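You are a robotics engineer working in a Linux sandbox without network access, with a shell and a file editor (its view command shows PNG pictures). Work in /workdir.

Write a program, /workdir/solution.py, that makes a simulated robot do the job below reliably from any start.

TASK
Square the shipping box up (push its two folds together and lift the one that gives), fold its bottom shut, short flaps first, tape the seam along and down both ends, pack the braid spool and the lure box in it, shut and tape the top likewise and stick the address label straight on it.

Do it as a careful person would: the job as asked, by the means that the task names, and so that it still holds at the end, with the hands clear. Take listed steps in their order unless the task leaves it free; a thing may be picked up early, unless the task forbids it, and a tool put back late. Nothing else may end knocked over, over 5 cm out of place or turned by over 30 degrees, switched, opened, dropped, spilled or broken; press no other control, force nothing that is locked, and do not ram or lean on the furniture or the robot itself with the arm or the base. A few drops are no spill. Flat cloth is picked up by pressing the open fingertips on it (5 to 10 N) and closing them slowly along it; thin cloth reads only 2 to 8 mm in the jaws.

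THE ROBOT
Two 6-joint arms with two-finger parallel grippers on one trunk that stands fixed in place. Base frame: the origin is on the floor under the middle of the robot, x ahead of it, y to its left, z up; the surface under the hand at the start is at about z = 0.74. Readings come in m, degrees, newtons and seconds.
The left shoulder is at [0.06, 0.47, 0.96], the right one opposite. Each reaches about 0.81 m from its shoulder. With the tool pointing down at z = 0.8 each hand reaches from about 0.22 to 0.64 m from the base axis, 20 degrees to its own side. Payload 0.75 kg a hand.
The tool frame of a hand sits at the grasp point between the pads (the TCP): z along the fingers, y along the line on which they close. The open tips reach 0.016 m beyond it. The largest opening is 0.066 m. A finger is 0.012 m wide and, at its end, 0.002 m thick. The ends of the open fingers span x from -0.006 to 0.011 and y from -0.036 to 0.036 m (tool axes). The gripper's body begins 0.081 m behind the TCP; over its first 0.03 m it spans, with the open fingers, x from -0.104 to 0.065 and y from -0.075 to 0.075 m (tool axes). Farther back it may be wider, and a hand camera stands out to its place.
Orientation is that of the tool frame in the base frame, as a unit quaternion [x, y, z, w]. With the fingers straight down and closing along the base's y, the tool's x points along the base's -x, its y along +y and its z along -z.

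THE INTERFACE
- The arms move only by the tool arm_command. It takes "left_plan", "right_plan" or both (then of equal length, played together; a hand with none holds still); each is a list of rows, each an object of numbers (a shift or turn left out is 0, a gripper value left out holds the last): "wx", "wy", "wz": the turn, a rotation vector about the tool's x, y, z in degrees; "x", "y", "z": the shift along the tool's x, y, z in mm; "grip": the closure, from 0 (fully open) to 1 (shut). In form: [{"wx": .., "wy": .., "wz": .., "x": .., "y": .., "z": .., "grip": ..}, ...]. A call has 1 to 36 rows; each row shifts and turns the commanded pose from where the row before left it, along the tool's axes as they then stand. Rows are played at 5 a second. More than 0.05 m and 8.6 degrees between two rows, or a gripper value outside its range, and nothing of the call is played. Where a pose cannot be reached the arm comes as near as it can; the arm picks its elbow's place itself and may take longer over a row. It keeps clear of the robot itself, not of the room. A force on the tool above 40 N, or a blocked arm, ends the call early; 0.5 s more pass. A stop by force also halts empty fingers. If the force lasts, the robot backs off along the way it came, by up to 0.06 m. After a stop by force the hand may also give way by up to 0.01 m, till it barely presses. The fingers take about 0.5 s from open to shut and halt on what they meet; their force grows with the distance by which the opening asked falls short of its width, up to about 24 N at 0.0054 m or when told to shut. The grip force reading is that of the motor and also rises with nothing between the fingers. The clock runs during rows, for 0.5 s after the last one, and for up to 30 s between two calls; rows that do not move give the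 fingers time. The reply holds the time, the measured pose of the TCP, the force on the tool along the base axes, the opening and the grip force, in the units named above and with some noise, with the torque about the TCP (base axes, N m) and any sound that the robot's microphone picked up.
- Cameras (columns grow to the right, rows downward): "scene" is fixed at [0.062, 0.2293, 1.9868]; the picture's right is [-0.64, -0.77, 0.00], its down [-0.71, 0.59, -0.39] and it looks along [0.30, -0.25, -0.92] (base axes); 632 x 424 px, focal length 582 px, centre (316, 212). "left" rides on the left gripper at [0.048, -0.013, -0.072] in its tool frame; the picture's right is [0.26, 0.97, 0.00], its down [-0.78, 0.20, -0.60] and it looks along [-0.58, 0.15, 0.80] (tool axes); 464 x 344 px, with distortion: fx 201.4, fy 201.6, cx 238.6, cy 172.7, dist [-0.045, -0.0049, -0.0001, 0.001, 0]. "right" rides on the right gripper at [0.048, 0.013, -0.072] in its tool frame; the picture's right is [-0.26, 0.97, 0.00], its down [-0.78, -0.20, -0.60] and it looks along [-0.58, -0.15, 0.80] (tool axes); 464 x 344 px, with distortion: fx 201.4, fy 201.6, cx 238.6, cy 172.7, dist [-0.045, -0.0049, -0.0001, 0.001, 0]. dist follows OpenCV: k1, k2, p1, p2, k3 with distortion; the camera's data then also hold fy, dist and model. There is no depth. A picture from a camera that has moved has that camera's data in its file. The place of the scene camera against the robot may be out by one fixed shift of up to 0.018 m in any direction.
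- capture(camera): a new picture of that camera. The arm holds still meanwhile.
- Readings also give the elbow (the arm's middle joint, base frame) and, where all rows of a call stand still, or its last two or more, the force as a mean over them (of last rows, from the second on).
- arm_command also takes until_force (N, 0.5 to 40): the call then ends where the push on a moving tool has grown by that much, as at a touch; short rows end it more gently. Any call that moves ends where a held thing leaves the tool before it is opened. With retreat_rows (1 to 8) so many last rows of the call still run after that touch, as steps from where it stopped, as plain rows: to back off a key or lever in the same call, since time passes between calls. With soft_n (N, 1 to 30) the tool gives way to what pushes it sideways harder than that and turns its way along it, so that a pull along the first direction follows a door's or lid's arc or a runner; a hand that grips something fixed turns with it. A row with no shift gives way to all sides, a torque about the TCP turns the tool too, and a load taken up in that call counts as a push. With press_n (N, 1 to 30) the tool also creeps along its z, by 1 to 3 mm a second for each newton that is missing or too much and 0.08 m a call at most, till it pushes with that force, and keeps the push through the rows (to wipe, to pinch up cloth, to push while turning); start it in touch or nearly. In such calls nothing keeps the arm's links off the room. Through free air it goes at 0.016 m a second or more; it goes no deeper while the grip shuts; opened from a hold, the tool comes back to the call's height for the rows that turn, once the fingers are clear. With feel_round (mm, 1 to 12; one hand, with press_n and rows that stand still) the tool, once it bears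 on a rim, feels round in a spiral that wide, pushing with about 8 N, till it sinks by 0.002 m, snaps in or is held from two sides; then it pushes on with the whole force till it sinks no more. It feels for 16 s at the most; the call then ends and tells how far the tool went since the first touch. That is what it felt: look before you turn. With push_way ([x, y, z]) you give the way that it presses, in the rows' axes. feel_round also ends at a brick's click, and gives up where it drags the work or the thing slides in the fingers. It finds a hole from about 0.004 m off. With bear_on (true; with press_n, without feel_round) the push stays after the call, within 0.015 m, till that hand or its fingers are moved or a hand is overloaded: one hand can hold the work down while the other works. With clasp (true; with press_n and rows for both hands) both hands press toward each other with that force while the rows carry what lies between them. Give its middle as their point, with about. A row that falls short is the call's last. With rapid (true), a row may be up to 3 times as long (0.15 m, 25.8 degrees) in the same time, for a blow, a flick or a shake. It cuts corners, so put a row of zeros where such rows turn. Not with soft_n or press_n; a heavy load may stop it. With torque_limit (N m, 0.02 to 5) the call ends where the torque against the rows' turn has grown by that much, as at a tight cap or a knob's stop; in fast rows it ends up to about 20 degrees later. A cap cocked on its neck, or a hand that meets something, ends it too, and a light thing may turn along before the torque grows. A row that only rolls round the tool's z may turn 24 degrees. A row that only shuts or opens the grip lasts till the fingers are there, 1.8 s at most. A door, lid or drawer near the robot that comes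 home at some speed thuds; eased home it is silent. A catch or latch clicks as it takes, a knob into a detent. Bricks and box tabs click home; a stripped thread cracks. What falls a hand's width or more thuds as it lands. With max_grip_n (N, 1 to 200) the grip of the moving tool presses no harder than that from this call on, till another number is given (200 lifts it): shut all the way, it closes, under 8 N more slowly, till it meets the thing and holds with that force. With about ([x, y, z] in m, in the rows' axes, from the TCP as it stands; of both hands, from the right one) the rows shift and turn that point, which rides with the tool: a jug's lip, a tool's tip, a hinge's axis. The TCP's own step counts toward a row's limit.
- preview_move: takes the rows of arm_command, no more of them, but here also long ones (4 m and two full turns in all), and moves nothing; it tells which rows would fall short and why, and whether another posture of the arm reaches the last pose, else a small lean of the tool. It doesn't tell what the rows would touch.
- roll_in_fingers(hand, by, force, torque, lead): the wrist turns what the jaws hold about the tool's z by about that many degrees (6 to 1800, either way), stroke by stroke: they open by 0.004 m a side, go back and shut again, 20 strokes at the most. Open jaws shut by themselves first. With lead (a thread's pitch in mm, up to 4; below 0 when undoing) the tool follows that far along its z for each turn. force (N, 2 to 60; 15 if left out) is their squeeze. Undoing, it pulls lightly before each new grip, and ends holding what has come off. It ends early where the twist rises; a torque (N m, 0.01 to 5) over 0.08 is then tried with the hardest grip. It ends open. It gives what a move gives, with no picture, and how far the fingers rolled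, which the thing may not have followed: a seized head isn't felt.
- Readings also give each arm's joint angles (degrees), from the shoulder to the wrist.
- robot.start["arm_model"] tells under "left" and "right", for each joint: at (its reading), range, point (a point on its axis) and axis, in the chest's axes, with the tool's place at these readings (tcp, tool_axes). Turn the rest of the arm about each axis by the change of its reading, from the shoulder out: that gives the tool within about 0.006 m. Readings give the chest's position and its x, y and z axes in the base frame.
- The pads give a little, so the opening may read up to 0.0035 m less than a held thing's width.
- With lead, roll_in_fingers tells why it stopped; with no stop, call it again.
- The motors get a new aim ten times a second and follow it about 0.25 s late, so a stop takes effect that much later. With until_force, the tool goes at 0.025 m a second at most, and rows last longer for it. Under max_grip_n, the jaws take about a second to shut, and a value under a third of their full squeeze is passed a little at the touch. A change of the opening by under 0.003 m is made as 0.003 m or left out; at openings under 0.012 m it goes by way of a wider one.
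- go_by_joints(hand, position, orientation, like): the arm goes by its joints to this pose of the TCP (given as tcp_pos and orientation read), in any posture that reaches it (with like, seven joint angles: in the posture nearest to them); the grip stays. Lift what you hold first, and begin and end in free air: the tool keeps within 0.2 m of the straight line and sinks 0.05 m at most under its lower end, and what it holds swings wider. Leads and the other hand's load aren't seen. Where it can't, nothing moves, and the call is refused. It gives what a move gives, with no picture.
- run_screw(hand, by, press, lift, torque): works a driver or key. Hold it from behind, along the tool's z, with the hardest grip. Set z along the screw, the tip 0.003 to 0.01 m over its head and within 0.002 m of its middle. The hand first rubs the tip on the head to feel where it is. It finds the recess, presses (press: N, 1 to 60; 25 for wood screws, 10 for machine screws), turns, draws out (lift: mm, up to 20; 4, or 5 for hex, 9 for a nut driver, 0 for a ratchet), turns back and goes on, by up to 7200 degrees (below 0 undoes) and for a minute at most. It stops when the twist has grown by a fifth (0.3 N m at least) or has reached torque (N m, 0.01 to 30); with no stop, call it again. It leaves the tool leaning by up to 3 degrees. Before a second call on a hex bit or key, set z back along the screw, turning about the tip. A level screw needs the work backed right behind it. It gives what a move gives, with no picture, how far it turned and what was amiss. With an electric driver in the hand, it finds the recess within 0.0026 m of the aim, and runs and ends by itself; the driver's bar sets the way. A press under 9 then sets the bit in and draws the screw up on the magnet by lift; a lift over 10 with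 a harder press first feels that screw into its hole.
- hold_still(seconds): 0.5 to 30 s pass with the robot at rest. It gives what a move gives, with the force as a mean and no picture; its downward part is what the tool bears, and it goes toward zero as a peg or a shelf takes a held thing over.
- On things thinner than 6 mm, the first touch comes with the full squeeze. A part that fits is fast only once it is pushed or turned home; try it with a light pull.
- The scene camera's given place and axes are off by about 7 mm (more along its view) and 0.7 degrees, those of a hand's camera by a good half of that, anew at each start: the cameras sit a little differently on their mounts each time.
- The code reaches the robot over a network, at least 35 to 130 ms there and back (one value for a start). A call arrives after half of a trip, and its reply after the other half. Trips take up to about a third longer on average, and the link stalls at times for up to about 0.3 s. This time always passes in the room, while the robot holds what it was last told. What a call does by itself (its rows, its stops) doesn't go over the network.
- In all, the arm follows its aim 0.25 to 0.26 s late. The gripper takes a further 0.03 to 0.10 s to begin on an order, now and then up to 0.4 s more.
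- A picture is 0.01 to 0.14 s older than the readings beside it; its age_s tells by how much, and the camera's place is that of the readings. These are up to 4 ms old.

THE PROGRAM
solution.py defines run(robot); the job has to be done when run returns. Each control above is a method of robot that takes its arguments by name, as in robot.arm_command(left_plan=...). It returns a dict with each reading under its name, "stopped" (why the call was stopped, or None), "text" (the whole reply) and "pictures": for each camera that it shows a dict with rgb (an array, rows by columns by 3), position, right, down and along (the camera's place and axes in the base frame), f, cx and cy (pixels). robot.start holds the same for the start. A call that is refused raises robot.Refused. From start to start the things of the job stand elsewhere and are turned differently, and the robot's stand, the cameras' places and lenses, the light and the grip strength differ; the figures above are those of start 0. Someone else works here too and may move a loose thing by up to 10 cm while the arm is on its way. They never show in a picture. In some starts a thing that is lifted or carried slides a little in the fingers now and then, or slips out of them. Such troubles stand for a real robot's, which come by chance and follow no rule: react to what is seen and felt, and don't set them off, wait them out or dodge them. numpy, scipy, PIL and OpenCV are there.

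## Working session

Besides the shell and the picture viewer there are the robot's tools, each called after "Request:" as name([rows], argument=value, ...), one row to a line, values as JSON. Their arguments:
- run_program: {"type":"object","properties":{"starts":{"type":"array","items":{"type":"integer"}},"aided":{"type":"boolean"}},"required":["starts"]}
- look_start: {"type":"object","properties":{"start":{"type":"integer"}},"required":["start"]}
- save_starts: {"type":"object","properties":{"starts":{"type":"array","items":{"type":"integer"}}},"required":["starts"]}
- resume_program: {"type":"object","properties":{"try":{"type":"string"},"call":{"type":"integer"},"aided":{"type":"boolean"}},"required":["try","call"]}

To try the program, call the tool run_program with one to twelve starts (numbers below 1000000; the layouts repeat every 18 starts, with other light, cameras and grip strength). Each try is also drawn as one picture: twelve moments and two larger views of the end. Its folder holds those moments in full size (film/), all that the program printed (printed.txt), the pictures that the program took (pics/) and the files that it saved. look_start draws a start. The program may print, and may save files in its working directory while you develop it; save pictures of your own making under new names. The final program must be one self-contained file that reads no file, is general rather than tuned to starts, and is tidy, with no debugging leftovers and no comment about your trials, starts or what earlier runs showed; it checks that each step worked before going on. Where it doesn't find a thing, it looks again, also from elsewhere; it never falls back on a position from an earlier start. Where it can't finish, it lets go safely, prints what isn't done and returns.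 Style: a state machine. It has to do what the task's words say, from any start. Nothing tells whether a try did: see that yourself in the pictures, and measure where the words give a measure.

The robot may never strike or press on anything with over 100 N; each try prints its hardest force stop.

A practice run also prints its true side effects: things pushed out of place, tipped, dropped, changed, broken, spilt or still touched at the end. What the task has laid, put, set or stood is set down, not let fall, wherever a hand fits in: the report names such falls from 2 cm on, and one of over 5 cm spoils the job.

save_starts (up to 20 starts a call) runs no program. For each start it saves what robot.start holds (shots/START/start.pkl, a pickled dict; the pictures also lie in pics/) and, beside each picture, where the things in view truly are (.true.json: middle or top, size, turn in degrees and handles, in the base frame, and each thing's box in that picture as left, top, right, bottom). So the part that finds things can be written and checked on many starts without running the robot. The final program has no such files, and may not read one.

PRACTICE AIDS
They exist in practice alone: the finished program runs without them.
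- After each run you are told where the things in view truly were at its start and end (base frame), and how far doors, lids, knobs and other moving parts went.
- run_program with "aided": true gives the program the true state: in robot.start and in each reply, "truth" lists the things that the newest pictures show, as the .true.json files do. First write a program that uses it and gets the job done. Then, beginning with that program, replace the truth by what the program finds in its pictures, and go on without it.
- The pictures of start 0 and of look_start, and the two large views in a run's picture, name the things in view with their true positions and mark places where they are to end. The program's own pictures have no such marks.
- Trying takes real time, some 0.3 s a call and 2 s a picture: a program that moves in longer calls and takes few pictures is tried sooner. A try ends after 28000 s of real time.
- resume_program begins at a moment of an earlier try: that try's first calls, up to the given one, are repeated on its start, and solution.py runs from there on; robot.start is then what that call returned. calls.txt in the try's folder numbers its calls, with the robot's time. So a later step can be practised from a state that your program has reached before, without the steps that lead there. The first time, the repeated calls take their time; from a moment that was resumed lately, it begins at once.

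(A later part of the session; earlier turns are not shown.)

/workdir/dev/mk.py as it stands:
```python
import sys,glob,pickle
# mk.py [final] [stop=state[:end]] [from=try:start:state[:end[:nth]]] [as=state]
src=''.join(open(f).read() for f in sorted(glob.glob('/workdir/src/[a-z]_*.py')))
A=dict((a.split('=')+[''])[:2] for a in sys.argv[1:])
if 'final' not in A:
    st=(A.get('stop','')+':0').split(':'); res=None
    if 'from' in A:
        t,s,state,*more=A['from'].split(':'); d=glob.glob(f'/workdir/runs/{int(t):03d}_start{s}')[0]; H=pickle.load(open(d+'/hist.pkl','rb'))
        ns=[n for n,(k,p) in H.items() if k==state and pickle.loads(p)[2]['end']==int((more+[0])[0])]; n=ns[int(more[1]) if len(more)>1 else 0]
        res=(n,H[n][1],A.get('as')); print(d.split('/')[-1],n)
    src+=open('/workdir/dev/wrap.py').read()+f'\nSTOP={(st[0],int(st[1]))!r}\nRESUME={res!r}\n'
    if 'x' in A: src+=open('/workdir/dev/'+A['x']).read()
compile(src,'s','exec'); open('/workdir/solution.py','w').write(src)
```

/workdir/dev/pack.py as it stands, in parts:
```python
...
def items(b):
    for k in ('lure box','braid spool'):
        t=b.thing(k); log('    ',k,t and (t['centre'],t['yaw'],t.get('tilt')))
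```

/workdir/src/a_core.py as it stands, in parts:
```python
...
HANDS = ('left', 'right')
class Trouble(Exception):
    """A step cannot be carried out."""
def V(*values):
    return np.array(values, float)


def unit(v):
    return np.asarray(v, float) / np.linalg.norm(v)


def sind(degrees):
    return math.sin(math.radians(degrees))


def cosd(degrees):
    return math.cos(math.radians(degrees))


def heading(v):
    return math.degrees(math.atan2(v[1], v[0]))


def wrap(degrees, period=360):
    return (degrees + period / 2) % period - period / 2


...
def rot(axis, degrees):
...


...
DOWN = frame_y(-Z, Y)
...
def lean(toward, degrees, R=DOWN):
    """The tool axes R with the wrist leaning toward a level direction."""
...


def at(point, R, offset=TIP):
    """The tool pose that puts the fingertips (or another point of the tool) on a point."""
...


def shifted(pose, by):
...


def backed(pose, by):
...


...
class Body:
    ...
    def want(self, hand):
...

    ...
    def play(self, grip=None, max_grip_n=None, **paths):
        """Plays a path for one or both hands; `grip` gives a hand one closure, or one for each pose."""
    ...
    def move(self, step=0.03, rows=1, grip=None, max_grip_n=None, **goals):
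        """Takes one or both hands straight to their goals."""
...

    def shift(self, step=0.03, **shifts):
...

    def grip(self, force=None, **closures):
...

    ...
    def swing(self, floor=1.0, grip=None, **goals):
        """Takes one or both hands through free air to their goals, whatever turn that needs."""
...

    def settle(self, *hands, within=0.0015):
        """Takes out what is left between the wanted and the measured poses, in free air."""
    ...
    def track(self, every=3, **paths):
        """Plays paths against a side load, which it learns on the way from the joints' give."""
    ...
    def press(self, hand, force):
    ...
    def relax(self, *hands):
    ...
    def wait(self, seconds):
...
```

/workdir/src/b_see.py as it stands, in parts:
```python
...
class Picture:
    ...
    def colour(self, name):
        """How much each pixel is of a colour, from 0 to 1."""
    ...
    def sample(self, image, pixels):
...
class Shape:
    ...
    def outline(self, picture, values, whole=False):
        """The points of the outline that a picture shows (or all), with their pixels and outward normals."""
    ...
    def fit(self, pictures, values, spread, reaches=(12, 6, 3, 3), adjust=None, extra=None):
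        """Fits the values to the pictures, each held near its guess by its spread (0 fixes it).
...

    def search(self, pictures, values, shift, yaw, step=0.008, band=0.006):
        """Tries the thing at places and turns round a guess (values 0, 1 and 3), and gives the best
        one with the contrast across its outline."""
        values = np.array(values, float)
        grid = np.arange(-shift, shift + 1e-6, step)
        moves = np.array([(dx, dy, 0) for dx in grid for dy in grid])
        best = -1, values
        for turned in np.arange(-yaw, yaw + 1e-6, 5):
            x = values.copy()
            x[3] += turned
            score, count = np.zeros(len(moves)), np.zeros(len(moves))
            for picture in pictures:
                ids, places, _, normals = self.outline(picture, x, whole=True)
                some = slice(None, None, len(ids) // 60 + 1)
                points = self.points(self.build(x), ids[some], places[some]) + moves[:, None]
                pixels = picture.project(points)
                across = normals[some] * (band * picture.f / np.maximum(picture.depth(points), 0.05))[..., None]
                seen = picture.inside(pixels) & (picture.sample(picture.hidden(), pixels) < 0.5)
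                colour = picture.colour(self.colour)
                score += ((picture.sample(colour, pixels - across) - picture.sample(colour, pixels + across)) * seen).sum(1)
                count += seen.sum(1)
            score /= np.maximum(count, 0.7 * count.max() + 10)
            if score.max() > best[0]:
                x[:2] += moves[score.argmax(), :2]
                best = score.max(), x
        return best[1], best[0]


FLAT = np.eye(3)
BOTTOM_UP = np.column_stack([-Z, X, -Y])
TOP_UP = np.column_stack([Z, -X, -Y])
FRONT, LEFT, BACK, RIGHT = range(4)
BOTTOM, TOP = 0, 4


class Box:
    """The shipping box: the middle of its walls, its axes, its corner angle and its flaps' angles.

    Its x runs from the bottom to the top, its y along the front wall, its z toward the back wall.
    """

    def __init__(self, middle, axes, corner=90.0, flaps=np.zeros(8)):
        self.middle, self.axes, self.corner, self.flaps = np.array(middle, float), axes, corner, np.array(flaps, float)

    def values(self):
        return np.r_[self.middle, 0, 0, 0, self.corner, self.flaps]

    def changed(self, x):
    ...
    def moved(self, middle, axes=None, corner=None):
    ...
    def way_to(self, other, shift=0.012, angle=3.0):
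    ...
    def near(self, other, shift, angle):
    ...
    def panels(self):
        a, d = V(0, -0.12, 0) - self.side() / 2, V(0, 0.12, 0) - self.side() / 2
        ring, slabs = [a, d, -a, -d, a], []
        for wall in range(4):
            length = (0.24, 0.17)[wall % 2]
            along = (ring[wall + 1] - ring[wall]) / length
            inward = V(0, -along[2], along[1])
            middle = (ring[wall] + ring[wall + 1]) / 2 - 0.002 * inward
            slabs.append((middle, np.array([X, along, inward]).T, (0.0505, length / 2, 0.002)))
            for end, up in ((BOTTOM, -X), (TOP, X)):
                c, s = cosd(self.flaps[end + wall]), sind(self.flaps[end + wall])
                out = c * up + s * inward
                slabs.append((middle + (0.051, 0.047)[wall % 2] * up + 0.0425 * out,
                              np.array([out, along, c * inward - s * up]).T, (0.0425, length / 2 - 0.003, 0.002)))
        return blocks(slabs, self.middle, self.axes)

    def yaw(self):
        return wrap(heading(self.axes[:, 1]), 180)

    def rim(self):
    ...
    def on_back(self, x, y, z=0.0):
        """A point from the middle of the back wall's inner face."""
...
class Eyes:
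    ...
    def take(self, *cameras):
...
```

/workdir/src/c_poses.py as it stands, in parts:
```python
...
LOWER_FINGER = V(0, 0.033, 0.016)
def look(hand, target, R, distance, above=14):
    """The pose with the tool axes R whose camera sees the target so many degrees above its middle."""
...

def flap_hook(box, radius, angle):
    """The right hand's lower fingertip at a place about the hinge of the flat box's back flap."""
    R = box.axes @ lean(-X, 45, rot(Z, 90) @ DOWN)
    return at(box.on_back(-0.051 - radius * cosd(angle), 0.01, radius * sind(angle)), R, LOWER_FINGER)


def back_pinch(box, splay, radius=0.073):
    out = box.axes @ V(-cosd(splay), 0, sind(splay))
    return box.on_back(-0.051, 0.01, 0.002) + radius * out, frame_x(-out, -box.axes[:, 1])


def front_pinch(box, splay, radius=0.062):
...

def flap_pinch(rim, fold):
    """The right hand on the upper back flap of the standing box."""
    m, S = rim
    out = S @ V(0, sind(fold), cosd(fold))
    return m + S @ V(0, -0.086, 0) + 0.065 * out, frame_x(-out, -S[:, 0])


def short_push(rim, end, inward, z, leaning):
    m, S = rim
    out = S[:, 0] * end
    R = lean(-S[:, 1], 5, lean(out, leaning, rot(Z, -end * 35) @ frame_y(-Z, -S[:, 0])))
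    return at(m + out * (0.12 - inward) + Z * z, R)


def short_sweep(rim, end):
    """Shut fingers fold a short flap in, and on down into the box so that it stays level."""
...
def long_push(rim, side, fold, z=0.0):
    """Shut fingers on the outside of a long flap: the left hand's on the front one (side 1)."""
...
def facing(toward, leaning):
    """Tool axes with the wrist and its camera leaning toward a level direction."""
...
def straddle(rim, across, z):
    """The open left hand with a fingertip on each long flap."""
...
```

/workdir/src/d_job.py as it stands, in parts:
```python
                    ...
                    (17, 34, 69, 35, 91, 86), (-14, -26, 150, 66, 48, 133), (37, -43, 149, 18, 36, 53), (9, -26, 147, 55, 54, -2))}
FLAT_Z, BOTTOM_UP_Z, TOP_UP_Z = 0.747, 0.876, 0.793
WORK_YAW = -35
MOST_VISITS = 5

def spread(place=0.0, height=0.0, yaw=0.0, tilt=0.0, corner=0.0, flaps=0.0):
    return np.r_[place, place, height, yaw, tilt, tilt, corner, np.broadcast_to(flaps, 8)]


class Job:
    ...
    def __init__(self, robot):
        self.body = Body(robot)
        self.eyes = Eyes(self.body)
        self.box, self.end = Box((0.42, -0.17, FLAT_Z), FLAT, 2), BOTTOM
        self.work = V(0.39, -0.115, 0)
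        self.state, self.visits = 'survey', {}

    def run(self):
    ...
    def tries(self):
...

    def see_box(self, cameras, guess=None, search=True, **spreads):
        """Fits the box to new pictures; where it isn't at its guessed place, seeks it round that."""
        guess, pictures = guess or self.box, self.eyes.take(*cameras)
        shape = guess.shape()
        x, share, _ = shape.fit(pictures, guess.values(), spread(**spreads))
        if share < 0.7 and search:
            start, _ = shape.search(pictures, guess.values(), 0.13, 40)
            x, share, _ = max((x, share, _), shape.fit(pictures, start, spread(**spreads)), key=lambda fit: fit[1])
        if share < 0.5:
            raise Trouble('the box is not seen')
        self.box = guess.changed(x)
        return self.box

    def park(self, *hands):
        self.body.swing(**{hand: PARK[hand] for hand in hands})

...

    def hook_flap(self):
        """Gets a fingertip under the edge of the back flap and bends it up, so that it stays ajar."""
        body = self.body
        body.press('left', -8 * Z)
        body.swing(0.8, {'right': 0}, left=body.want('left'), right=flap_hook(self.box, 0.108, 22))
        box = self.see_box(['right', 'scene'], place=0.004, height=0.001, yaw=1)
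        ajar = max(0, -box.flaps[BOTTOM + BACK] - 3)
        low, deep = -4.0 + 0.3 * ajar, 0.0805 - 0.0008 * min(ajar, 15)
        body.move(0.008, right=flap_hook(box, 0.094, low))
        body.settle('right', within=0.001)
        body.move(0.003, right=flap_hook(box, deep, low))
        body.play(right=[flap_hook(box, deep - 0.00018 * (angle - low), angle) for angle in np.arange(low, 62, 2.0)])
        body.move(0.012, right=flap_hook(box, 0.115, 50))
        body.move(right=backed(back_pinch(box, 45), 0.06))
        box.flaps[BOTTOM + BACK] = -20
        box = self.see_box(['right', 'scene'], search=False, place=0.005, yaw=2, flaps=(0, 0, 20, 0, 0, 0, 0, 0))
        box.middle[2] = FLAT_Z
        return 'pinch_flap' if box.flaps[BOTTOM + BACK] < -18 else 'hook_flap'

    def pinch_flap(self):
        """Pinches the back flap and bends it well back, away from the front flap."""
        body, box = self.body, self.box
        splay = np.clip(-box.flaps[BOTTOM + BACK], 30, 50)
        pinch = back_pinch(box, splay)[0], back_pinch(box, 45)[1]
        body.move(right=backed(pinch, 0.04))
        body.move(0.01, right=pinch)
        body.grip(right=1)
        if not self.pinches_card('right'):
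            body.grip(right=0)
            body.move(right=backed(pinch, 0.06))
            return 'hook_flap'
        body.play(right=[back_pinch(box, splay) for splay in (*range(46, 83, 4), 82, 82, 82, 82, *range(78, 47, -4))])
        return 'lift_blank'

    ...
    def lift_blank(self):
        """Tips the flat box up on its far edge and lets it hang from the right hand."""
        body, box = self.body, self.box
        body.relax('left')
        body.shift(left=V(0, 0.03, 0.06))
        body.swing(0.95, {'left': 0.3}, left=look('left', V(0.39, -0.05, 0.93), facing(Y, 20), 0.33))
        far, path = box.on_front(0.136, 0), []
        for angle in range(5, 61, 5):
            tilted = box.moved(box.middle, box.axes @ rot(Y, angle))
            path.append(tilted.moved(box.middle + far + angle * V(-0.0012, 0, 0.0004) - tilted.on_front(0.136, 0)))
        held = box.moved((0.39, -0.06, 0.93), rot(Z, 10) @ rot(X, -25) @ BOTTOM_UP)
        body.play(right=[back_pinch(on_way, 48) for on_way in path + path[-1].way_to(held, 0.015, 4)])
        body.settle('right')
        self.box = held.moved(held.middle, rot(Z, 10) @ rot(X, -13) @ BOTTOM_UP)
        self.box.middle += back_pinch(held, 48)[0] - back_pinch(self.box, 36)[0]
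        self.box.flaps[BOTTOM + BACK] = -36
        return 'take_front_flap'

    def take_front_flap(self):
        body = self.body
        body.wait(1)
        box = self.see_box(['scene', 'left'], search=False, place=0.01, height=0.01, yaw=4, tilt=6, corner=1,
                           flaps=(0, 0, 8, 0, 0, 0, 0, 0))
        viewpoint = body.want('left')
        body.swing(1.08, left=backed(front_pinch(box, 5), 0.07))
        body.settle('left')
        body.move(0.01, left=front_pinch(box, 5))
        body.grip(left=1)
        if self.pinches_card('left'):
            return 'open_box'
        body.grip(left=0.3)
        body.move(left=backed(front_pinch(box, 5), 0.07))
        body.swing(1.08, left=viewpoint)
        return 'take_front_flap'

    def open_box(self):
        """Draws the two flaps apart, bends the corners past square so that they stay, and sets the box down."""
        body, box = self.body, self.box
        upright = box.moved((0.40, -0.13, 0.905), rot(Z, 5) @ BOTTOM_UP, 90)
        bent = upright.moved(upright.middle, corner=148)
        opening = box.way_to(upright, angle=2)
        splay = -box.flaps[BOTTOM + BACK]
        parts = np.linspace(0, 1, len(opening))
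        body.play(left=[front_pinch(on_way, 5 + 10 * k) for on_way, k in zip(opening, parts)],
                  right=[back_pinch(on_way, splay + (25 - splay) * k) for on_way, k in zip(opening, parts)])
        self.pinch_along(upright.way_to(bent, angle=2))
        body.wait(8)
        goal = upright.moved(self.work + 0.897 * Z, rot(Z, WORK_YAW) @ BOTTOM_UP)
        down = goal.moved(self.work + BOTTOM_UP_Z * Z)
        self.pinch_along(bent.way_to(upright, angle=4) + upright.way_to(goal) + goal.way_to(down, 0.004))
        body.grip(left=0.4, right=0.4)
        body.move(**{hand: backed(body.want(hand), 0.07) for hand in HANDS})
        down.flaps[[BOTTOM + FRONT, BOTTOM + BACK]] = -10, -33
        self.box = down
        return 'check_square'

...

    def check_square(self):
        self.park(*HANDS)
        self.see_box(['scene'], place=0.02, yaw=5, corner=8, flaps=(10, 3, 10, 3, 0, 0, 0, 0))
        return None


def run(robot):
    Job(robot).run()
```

```bash
cd /workdir; python3 - <<'E'
s=open('src/b_see.py').read()
s=s.replace("""BOTTOM_UP = np.column_stack([-Z, X, -Y])
TOP_UP = np.column_stack([Z, -X, -Y])
FRONT, LEFT, BACK, RIGHT = range(4)
BOTTOM, TOP = 0, 4
""","""STANDING = np.column_stack([-Z, X, -Y])
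FRONT, FAR, BACK, NEAR = range(4)
""")
s=s.replace("""    Its x runs from the bottom to the top, its y along the front wall, its z toward the back wall.
""","""    The first four flaps are those of the end that is worked on. Its x runs from that end to the
    other, its y along the front wall, its z toward the back wall.
""")
s=s.replace("((BOTTOM, -X), (TOP, X))","((0, -X), (4, X))")
s=s.replace("""        return wrap(heading(self.axes[:, 1]), 180)
""","""        return heading(self.axes[:, 1])
""")
s=s.replace("""    def search(self, pictures, values, shift""","""    def evidence(self, pictures, values):
        \"\"\"How well the colour ends at the outline, summed along it.\"\"\"
        total = 0
        for picture in pictures:
            _, _, pixels, normals = self.outline(picture, values)
            inner, outer = (picture.sample(picture.colour(self.colour), pixels + k * normals) for k in (-4, 4))
            total += (inner - outer - 0.35).sum()
        return total

    def search(self, pictures, values, shift""")
open('src/b_see.py','w').write(s)

s=open('src/c_poses.py').read()
a=s.index('def flap_hook'); b=s.index('def back_pinch')
s=s[:a]+'''def flap_hook(box, x, z):
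    """The right hand's lower fingertip at a place from the hinge of the flat box's back flap."""
    return at(box.on_back(x - 0.051, 0.01, z), box.axes @ lean(-X, 45, rot(Z, 90) @ DOWN), LOWER_FINGER)


'''+s[b:]
a=s.index('def flap_pinch'); b=s.index('def short_push')
s=s[:a]+'''def flap_pinch(hand, box, splay):
    """A hand on its long flap of the standing box."""
    return front_pinch(box, splay, 0.068) if hand == 'left' else back_pinch(box, splay, 0.068)


'''+s[b:]
open('src/c_poses.py','w').write(s)

s=open('src/d_job.py').read()
s=s.replace("BOTTOM + ","").replace("@ BOTTOM_UP","@ STANDING").replace(", BOTTOM\n",", 0\n")
s=s.replace("""def spread(place=0.0, height=0.0, yaw=0.0, tilt=0.0, corner=0.0, flaps=0.0):
    return np.r_[place, place, height, yaw, tilt, tilt, corner, np.broadcast_to(flaps, 8)]
""","""OWN_FLAP = {'left': FRONT, 'right': BACK}


def spread(place=0.0, height=0.0, yaw=0.0, tilt=0.0, corner=0.0, flaps=0.0):
    return np.r_[place, place, height, yaw, tilt, tilt, corner, np.broadcast_to(flaps, 4), np.zeros(4)]
""").replace("(0, 0, 20, 0, 0, 0, 0, 0)","(0, 0, 20, 0)").replace("(0, 0, 8, 0, 0, 0, 0, 0)","(0, 0, 8, 0)")
a=s.index('    def see_box'); b=s.index('    def park')
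s=s[:a]+'''    def see_box(self, cameras, guess=None, search=True, scan=(), **spreads):
        """Fits the box to new pictures; where it isn't at its guessed place, seeks it round that.
        The flaps named in `scan` are tried at all angles."""
        guess, pictures = guess or self.box, self.eyes.take(*cameras)
        shape, spreads = guess.shape(), spread(**spreads)
        x, share, _ = shape.fit(pictures, guess.values(), spreads, (20, 12, 6, 3, 3))
        if share < 0.7 and search:
            start, _ = shape.search(pictures, guess.values(), 0.13, 40)
            x, share, _ = max((x, share, _), shape.fit(pictures, start, spreads), key=lambda fit: fit[1])
        for flap in scan:
            options = [x] + [np.where(np.arange(15) == 7 + flap, angle, x) for angle in range(-40, 91, 10)]
            x = max(options, key=lambda option: shape.evidence(pictures, option) + 3 * (option is x))
        if scan:
            x, share, _ = shape.fit(pictures, x, spreads, (8, 4, 3))
        if share < 0.5:
            raise Trouble('the box is not seen')
        self.box, self.pictures = guess.changed(x), pictures
        return self.box

    def inspect(self, scan=range(4)):
        """Looks at the standing box from three sides."""
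        target = self.box.middle + 0.04 * Z
        self.body.swing(target[2] + 0.13, left=look('left', target, facing(unit(V(-0.3, 1, 0)), 10), 0.38),
                        right=look('right', target, facing(unit(V(-0.1, -1, 0)), 10), 0.38))
        return self.see_box(['scene', *HANDS], scan=scan, place=0.015, yaw=5, corner=4, flaps=[6 * (flap in scan) for flap in range(4)])

'''+s[b:]
a=s.index('    def hook_flap'); b=s.index('    def pinch_flap')
s=s[:a]+'''    def hook_flap(self):
        """Gets a fingertip under the edge of the back flap and bends it up, so that it stays ajar."""
        body = self.body
        body.press('left', V(-2, 0, -12))
        body.swing(0.8, {'right': 0}, left=body.want('left'), right=flap_hook(self.box, -0.1, 0.04))
        box = self.see_box(['right', 'scene'], place=0.004, yaw=1)
        ajar = max(0, -box.flaps[BACK] - 4)
        low = -0.005 + 0.0003 * ajar + (0, 0.0015, -0.001)[(self.tries() - 1) % 3]
        body.move(0.008, right=flap_hook(box, -0.093, low))
        body.settle('right', within=0.001)
        body.move(0.003, right=flap_hook(box, -0.076, low + 0.001))
        body.play(right=[flap_hook(box, 0.009 + 0.00005 * angle - 0.085 * cosd(angle), low + 0.085 * sind(angle))
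                         for angle in range(2, 63, 2)])
        body.move(0.012, right=flap_hook(box, -0.074, 0.088))
        body.move(right=backed(back_pinch(box, 45), 0.06))
        box.flaps[BACK] = -20
        box = self.see_box(['right', 'scene'], scan=[BACK], place=0.01, yaw=4, flaps=(0, 0, 6, 0))
        return 'pinch_flap' if box.flaps[BACK] < -11 else 'hook_flap'

'''+s[b:]
s=s.replace("""        body.move(right=backed(pinch, 0.04))
        body.move(0.01, right=pinch)
        body.grip(right=1)
""","""        body.move(right=backed(pinch, 0.04))
        body.move(0.01, right=pinch)
        body.move(rows=5, grip={'right': 1}, right=back_pinch(box, 42))
        body.grip(right=1)
""")
s=s.replace("""        body.swing(1.08, left=backed(front_pinch(box, 5), 0.07))
        body.settle('left')
        body.move(0.01,""","""        body.swing(1.06, left=backed(front_pinch(box, 5), 0.055))
        body.move(0.01,""").replace("body.move(left=backed(front_pinch(box, 5), 0.07))\n        body.swing(1.08,","body.move(left=backed(front_pinch(box, 5), 0.055))\n        body.swing(1.06,")
s=s.replace("held = box.moved((0.39, -0.06, 0.93)","held = box.moved((0.39, -0.05, 0.925)")
s=s.replace("upright.moved(upright.middle, corner=148)","upright.moved(upright.middle, corner=self.overbend)")
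s=s.replace("        self.work = V(0.39, -0.115, 0)\n","        self.work, self.overbend = V(0.39, -0.115, 0), 148\n")
s=s.replace("""        body.grip(left=0.4, right=0.4)
        body.move(**{hand: backed(body.want(hand), 0.07) for hand in HANDS})
        down.flaps[[FRONT, BACK]] = -10, -33
""","""        self.release_flaps(*HANDS)
        down.flaps[[FRONT, BACK]] = -2, -30
""")
a=s.index('    def check_square'); b=s.index('def run(robot)')
s=s[:a]+'''    def take_flaps(self, *hands):
        """Pinches the long flaps of the standing box, and tells whether the hands have them."""
        body = self.body
        pinches = {hand: flap_pinch(hand, self.box, -self.box.flaps[OWN_FLAP[hand]]) for hand in hands}
        body.swing(self.box.middle[2] + 0.16, dict.fromkeys(hands, 0.2), **{hand: backed(pinches[hand], 0.055) for hand in hands})
        body.move(0.012, **pinches)
        body.grip(**dict.fromkeys(hands, 1))
        if all(map(self.pinches_card, hands)):
            return True
        self.release_flaps(*hands)
        return False

    def release_flaps(self, *hands):
        self.body.grip(**dict.fromkeys(hands, 0.4))
        self.body.move(0.02, **{hand: backed(self.body.want(hand), 0.055) for hand in hands})

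    def move_box(self, goal, *hands):
        """Takes the open box by its long flaps to another place on the table."""
        box = self.box
        if self.take_flaps(*hands):
            up = [one.moved(one.middle + 0.004 * Z) for one in (box, goal)]
            way = box.way_to(up[0]) + up[0].way_to(up[1], 0.008) + up[1].way_to(goal)
            self.body.play(**{hand: [flap_pinch(hand, on_way, -box.flaps[OWN_FLAP[hand]]) for on_way in way] for hand in hands})
            self.release_flaps(*hands)
            self.box = goal

    def check_square(self):
        box = self.inspect([FRONT, BACK])
        if abs(box.corner - 90) < 8:
            return 'fold_short_flaps'
        self.overbend = 150 + 4 * self.tries() if box.corner < 90 else 50 - 4 * self.tries()
        return 'open_box' if self.take_flaps(*HANDS) else 'check_square'

    # ---- shutting an end

    def fold_short_flaps(self):
        """Folds both short flaps in, past level, and holds them there till they have taken the bend."""
        body, box = self.body, self.box
        goal = box.moved(self.work + box.middle[2] * Z, rot(Z, WORK_YAW) @ STANDING)
        if not box.near(goal, 0.016, 7):
            self.move_box(goal, *HANDS)
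            self.inspect()
            return 'fold_short_flaps'
        paths = {'left': short_sweep(box.rim(), -1), 'right': short_sweep(box.rim(), 1)}
        body.swing(box.middle[2] + 0.16, dict.fromkeys(HANDS, 1), **{hand: shifted(path[0], 0.06 * Z) for hand, path in paths.items()})
        body.move(0.015, **{hand: path[0] for hand, path in paths.items()})
        body.play(**paths)
        body.wait(8)
        body.play(**{hand: path[::-2][:12] + [shifted(path[10], 0.06 * Z)] for hand, path in paths.items()})
        box.flaps[[FAR, NEAR]] = 85
        box = self.inspect()
        return 'fold_long_flaps' if min(box.flaps[[FAR, NEAR]]) > 55 else 'fold_short_flaps'

    def fold_long_flaps(self):
        """Folds the front flap while the right hand holds the box, then the back flap; the left hand keeps both down."""
        body, box = self.body, self.box
        rim, splay = box.rim(), -box.flaps[BACK]
        front = rim[1][:, 1]
        if not self.take_flaps('right'):
            self.inspect()
            return 'fold_long_flaps'
        start = shifted(long_push(rim, 1, min(box.flaps[FRONT], 0) - 10), 0.015 * front)
        body.swing(rim[0][2] + 0.11, {'left': 1}, left=shifted(start, 0.05 * Z))
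        body.move(0.015, left=start, right=flap_pinch('right', box, 20))
        body.move(0.01, left=long_push(rim, 1, 0))
        body.track(2, left=[long_push(rim, 1, fold) for fold in np.r_[np.linspace(5, 92, 18), 92, 92]])
        body.relax('left')
        body.move(rows=8, left=long_push(rim, 1, 90, -0.016))
        if splay > 12:
            body.play(right=[flap_pinch('right', box, angle) for angle in (*range(16, -18, -4), *[-17] * 10, -12, -8, -4)])
        body.move(0.006, right=flap_pinch('right', box, 0))
        self.release_flaps('right')
        start = shifted(long_push(rim, -1, -10), -0.02 * front)
        body.move(right=shifted(start, 0.07 * Z), grip={'right': 1})
        body.move(0.02, right=start)
        body.track(right=[long_push(rim, -1, fold) for fold in np.linspace(-4, 93, 18)])
        body.relax('right')
        body.move(rows=5, right=long_push(rim, -1, 90, -0.004))
        body.shift(0.012, left=0.025 * front + 0.07 * Z)
        body.move(left=straddle(rim, 0.02, 0.07), grip={'left': 0})
        body.track(left=[straddle(rim, 0.018 * k, 0.05 * k) for k in np.linspace(1, 0, 11)])
        body.move(rows=3, left=straddle(rim, 0, -0.01))
        body.shift(right=0.05 * (Z - front))
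        body.swing(rim[0][2] + 0.06, {'right': 0}, right=look('right', rim[0], facing(unit(V(0.2, -1, 0)), 25), 0.3))
        box.flaps[:4] = 90
        box = self.see_box(['scene', 'right'], scan=[FRONT, BACK], place=0.01, yaw=4, corner=2, flaps=(4, 0, 4, 0))
        return 'fetch_gun'

    def fetch_gun(self):
        self.body.swing(0.95, right=(V(0.36, -0.47, 1.0), DOWN))
        self.eyes.take('right', 'scene')


'''+s[b:]
open('src/d_job.py','w').write(s)
E
python3 dev/mk.py
```

```text
(no output)
```

Request:
run_program(starts=[0,17,5], aided=true)

```text
start 0: the program crashed; ended at 123 s after 58 calls; force stops 0; side effects: order carton left is still touched; picture: runs/072_start0/film.png
truly, at the start (base frame, m): shipping box middle [0.4, -0.09, 0.742], turned -90.0 degrees; braid spool middle [0.358, 0.067, 0.76], turned -87.0 degrees; shipping box inside top [0.355, -0.09, 0.828], turned -90.0 degrees; lure box middle [0.29, 0.14, 0.757], turned -87.0 degrees; address label middle [0.52, 0.14, 0.815], turned -90.0 degrees; shipping box front bottom flap middle [0.306, -0.09, 0.742], turned to 0.0 degrees (shut 90.0, open 0.0); shipping box left bottom flap middle [0.31, -0.055, 0.749], turned to 0.0 degrees (shut 90.0, open 0.0); shipping box back bottom flap middle [0.306, -0.26, 0.752], turned to 0.0 degrees (shut 90.0, open 0.0); shipping box left wall middle [0.4, -0.055, 0.749], turned to 2.0 degrees (shut 90.0, open 0.0); shipping box back wall middle [0.4, -0.26, 0.752], turned to 178.0 degrees (shut 90.0, open 0.0); shipping box front top flap middle [0.494, -0.09, 0.742], turned to 0.0 degrees (shut 90.0, open 0.0); shipping box left top flap middle [0.49, -0.055, 0.749], turned to 0.0 degrees (shut 90.0, open 0.0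); shipping box back top flap middle [0.494, -0.26, 0.752], turned to 0.0 degrees (shut 90.0, open 0.0); label feeder middle [0.546, 0.14, 0.777], turned -90.0 degrees; red tape gun middle [0.414, -0.491, 0.769], turned 10.0 degrees; leaflet middle [0.734, -0.175, 0.873], turned -90.0 degrees
truly, at the end (base frame, m): braid spool middle [0.358, 0.067, 0.76], turned -87.0 degrees; shipping box inside top [0.42, -0.087, 0.828], turned -89.0 degrees; lure box middle [0.29, 0.14, 0.757], turned -87.0 degrees; address label middle [0.52, 0.14, 0.815], turned -90.0 degrees; shipping box left wall middle [0.464, -0.051, 0.749], turned to 2.0 degrees (shut 90.0, open 0.0); shipping box front bottom flap middle [0.371, -0.087, 0.742], turned to 0.1 degrees (shut 90.0, open 0.0); shipping box left bottom flap middle [0.374, -0.052, 0.749], turned to 0.0 degrees (shut 90.0, open 0.0); shipping box back wall middle [0.468, -0.256, 0.752], turned to 178.0 degrees (shut 90.0, open 0.0); shipping box left top flap middle [0.554, -0.049, 0.749], turned to 0.0 degrees (shut 90.0, open 0.0); shipping box front top flap middle [0.559, -0.084, 0.742], turned to 0.0 degrees (shut 90.0, open 0.0); shipping box back bottom flap middle [0.374, -0.257, 0.752], turned to 0.0 degrees (shut 90.0, open 0.0); shipping box back top flap middle [0.562, -0.254, 0.752], turned to 0.0 degrees (shut 90.0, open 0.0); red tape gun middle [0.414, -0.491, 0.769], turned 10.0 degrees; label feeder middle [0.546, 0.14, 0.777], turned -90.0 degrees; leaflet middle [0.734, -0.175, 0.873], turned -90.0 degrees; duster middle [0.633, -0.719, 0.757], its own corners [[0.624, -0.624, 0.742], [0.617, -0.697, 0.741], [0.687, -0.816, 0.741], [0.562, -0.746, 0.744]], 22% lying open
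truly, parts that move: shipping box front bottom flap turns from 90 (shut) to 0 (open) degrees: 0 at the start, 0 to 0.1 on the way, 0.1 at the end; shipping box left bottom flap turns from 90 (shut) to 0 (open) degrees: 0 at the start, 0 to 0 on the way, 0 at the end; shipping box back bottom flap turns from 90 (shut) to 0 (open) degrees: 0 at the start, 0 to 0 on the way, 0 at the end; shipping box left wall turns from 90 (shut) to 0 (open) degrees: 2 at the start, 2 to 2 on the way, 2 at the end; shipping box back wall turns from 90 (shut) to 0 (open) degrees: 178 at the start, 178 to 178 on the way, 178 at the end; shipping box front top flap turns from 90 (shut) to 0 (open) degrees: 0 at the start, 0 to 0 on the way, 0 at the end; shipping box left top flap turns from 90 (shut) to 0 (open) degrees: 0 at the start, 0 to 0 on the way, 0 at the end; shipping box back top flap turns from 90 (shut) to 0 (open) degrees: 0 at the start, 0 to 0 on the way, 0 at the end
Traceback (most recent call last):
  File "solution.py", line 1307, in run
    job.run()
    ~~~~~~~^^
  File "solution.py", line 941, in run
    self.state = self.step(self.state)
                 ~~~~~~~~~^^^^^^^^^^^^
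  File "solution.py", line 1279, in step
    D.hist[D.n]=(state,pickle.dumps(Job.__dict__ and flatten(self))); self.body.robot=robot; self.body.last=last; pickle.dump(D.hist,open('hist.pkl','wb'))
                       ~~~~~~~~~~~~^^^^^^^^^^^^^^^^^^^^^^^^^^^^^^^^
_pickle.PicklingError: Can't pickle <class '<run_path>.Picture'>: import of module '<run_path>' failed

start 17: the program crashed; ended at 128 s after 56 calls; force stops 0; side effects: order carton left is still touched; picture: runs/072_start17/film.png
truly, at the start (base frame, m): shipping box middle [0.447, -0.12, 0.742], turned -83.0 degrees; braid spool middle [0.433, 0.094, 0.76], turned -19.0 degrees; shipping box inside top [0.402, -0.125, 0.828], turned -83.0 degrees; lure box middle [0.399, 0.208, 0.757], turned 146.0 degrees; address label middle [0.59, 0.139, 0.815], turned -88.0 degrees; shipping box back bottom flap middle [0.373, -0.3, 0.752], turned to 0.0 degrees (shut 90.0, open 0.0); shipping box front bottom flap middle [0.353, -0.131, 0.742], turned to 0.0 degrees (shut 90.0, open 0.0); shipping box left bottom flap middle [0.353, -0.096, 0.749], turned to 0.0 degrees (shut 90.0, open 0.0); shipping box back wall middle [0.466, -0.289, 0.752], turned to 178.0 degrees (shut 90.0, open 0.0); shipping box left wall middle [0.443, -0.085, 0.749], turned to 2.0 degrees (shut 90.0, open 0.0); shipping box back top flap middle [0.559, -0.278, 0.752], turned to 0.0 degrees (shut 90.0, open 0.0); shipping box front top flap middle [0.54, -0.11, 0.742], turned to 0.0 degrees (shut 90.0, open 0.0); shipping box left top flap middle [0.532, -0.075, 0.749], turned to 0.0 degrees (shut 90.0, open 0.0); label feeder middle [0.616, 0.14, 0.777], turned -88.0 degrees; red tape gun middle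 [0.545, -0.488, 0.769], turned 20.0 degrees
truly, at the end (base frame, m): shipping box middle [0.459, -0.124, 0.742], turned -88.0 degrees; braid spool middle [0.433, 0.094, 0.76], turned -19.0 degrees; shipping box inside top [0.415, -0.125, 0.828], turned -88.0 degrees; lure box middle [0.399, 0.208, 0.757], turned 146.0 degrees; address label middle [0.59, 0.139, 0.815], turned -88.0 degrees; shipping box left wall middle [0.458, -0.089, 0.749], turned to 2.0 degrees (shut 90.0, open 0.0); shipping box left bottom flap middle [0.368, -0.091, 0.749], turned to 0.0 degrees (shut 90.0, open 0.0); shipping box front bottom flap middle [0.366, -0.127, 0.742], turned to 0.0 degrees (shut 90.0, open 0.0); shipping box back wall middle [0.465, -0.293, 0.752], turned to 178.0 degrees (shut 90.0, open 0.0); shipping box left top flap middle [0.548, -0.086, 0.749], turned to 0.0 degrees (shut 90.0, open 0.0); shipping box back bottom flap middle [0.371, -0.296, 0.752], turned to 0.0 degrees (shut 90.0, open 0.0); shipping box front top flap middle [0.553, -0.121, 0.742], turned to 0.0 degrees (shut 90.0, open 0.0); shipping box back top flap middle [0.559, -0.29, 0.752], turned to 0.0 degrees (shut 90.0, open 0.0); red tape gun middle [0.545, -0.488, 0.769], turned 20.0 degrees; label feeder middle [0.616, 0.14, 0.777], turned -88.0 degrees; leaflet middle [0.81, -0.142, 0.873], turned -86.0 degrees
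truly, parts that move: shipping box back bottom flap turns from 90 (shut) to 0 (open) degrees: 0 at the start, 0 to 0 on the way, 0 at the end; shipping box front bottom flap turns from 90 (shut) to 0 (open) degrees: 0 at the start, 0 to 0 on the way, 0 at the end; shipping box left bottom flap turns from 90 (shut) to 0 (open) degrees: 0 at the start, 0 to 0 on the way, 0 at the end; shipping box back wall turns from 90 (shut) to 0 (open) degrees: 178 at the start, 178 to 178 on the way, 178 at the end; shipping box left wall turns from 90 (shut) to 0 (open) degrees: 2 at the start, 2 to 2 on the way, 2 at the end; shipping box back top flap turns from 90 (shut) to 0 (open) degrees: 0 at the start, 0 to 0 on the way, 0 at the end; shipping box front top flap turns from 90 (shut) to 0 (open) degrees: 0 at the start, 0 to 0 on the way, 0 at the end; shipping box left top flap turns from 90 (shut) to 0 (open) degrees: 0 at the start, 0 to 0 on the way, 0 at the end
Traceback (most recent call last):
  File "solution.py", line 1307, in run
    job.run()
    ~~~~~~~^^
  File "solution.py", line 941, in run
    self.state = self.step(self.state)
                 ~~~~~~~~~^^^^^^^^^^^^
  File "solution.py", line 1279, in step
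    D.hist[D.n]=(state,pickle.dumps(Job.__dict__ and flatten(self))); self.body.robot=robot; self.body.last=last; pickle.dump(D.hist,open('hist.pkl','wb'))
                       ~~~~~~~~~~~~^^^^^^^^^^^^^^^^^^^^^^^^^^^^^^^^
_pickle.PicklingError: Can't pickle <class '<run_path>.Picture'>: import of module '<run_path>' failed

start 5: the program crashed; ended at 126 s after 58 calls; force stops 0; side effects: order carton left is still touched; picture: runs/072_start5/film.png
truly, at the start (base frame, m): shipping box middle [0.385, -0.166, 0.742], turned -77.0 degrees; braid spool middle [0.399, 0.04, 0.76], turned 93.0 degrees; shipping box inside top [0.341, -0.176, 0.828], turned -77.0 degrees; lure box middle [0.338, 0.146, 0.757], turned -33.0 degrees; address label middle [0.56, 0.111, 0.815], turned -92.0 degrees; shipping box left bottom flap middle [0.289, -0.152, 0.749], turned to 0.0 degrees (shut 90.0, open 0.0); shipping box front bottom flap middle [0.293, -0.187, 0.742], turned to 0.0 degrees (shut 90.0, open 0.0); shipping box left wall middle [0.377, -0.132, 0.749], turned to 2.0 degrees (shut 90.0, open 0.0); shipping box back bottom flap middle [0.331, -0.353, 0.752], turned to 0.0 degrees (shut 90.0, open 0.0); shipping box left top flap middle [0.464, -0.112, 0.749], turned to 0.0 degrees (shut 90.0, open 0.0); shipping box front top flap middle [0.476, -0.145, 0.742], turned to 0.0 degrees (shut 90.0, open 0.0); shipping box back wall middle [0.423, -0.332, 0.752], turned to 178.0 degrees (shut 90.0, open 0.0); shipping box back top flap middle [0.514, -0.311, 0.752], turned to 0.0 degrees (shut 90.0, open 0.0); label feeder middle [0.586, 0.11, 0.777], turned -92.0 degrees
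truly, at the end (base frame, m): shipping box middle [0.46, -0.163, 0.742], turned -90.0 degrees; braid spool middle [0.399, 0.04, 0.76], turned 93.0 degrees; shipping box inside top [0.415, -0.163, 0.828], turned -90.0 degrees; lure box middle [0.338, 0.146, 0.757], turned -33.0 degrees; address label middle [0.56, 0.111, 0.815], turned -92.0 degrees; shipping box left wall middle [0.46, -0.128, 0.749], turned to 2.0 degrees (shut 90.0, open 0.0); shipping box left bottom flap middle [0.37, -0.128, 0.749], turned to 0.0 degrees (shut 90.0, open 0.0); shipping box front bottom flap middle [0.366, -0.163, 0.742], turned to 0.1 degrees (shut 90.0, open 0.0); shipping box back wall middle [0.461, -0.333, 0.752], turned to 178.0 degrees (shut 90.0, open 0.0); shipping box left top flap middle [0.55, -0.127, 0.749], turned to 0.0 degrees (shut 90.0, open 0.0); shipping box back bottom flap middle [0.367, -0.333, 0.752], turned to 0.0 degrees (shut 90.0, open 0.0); shipping box front top flap middle [0.554, -0.162, 0.742], turned to 0.0 degrees (shut 90.0, open 0.0); shipping box back top flap middle [0.555, -0.332, 0.752], turned to 0.0 degrees (shut 90.0, open 0.0); red tape gun middle [0.414, -0.545, 0.769], turned 7.0 degrees; label feeder middle [0.586, 0.11, 0.777], turned -92.0 degrees; leaflet middle [0.725, -0.243, 0.873], turned -92.0 degrees
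truly, parts that move: shipping box left bottom flap turns from 90 (shut) to 0 (open) degrees: 0 at the start, 0 to 0 on the way, 0 at the end; shipping box front bottom flap turns from 90 (shut) to 0 (open) degrees: 0 at the start, 0 to 0.1 on the way, 0.1 at the end; shipping box left wall turns from 90 (shut) to 0 (open) degrees: 2 at the start, 2 to 2 on the way, 2 at the end; shipping box back bottom flap turns from 90 (shut) to 0 (open) degrees: 0 at the start, 0 to 0 on the way, 0 at the end; shipping box left top flap turns from 90 (shut) to 0 (open) degrees: 0 at the start, 0 to 0 on the way, 0 at the end; shipping box front top flap turns from 90 (shut) to 0 (open) degrees: 0 at the start, 0 to 0 on the way, 0 at the end; shipping box back wall turns from 90 (shut) to 0 (open) degrees: 178 at the start, 178 to 178 on the way, 178 at the end; shipping box back top flap turns from 90 (shut) to 0 (open) degrees: 0 at the start, 0 to 0 on the way, 0 at the end
Traceback (most recent call last):
  File "solution.py", line 1307, in run
    job.run()
    ~~~~~~~^^
  File "solution.py", line 941, in run
    self.state = self.step(self.state)
                 ~~~~~~~~~^^^^^^^^^^^^
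  File "solution.py", line 1279, in step
    D.hist[D.n]=(state,pickle.dumps(Job.__dict__ and flatten(self))); self.body.robot=robot; self.body.last=last; pickle.dump(D.hist,open('hist.pkl','wb'))
                       ~~~~~~~~~~~~^^^^^^^^^^^^^^^^^^^^^^^^^^^^^^^^
_pickle.PicklingError: Can't pickle <class '<run_path>.Picture'>: import of module '<run_path>' failed
```

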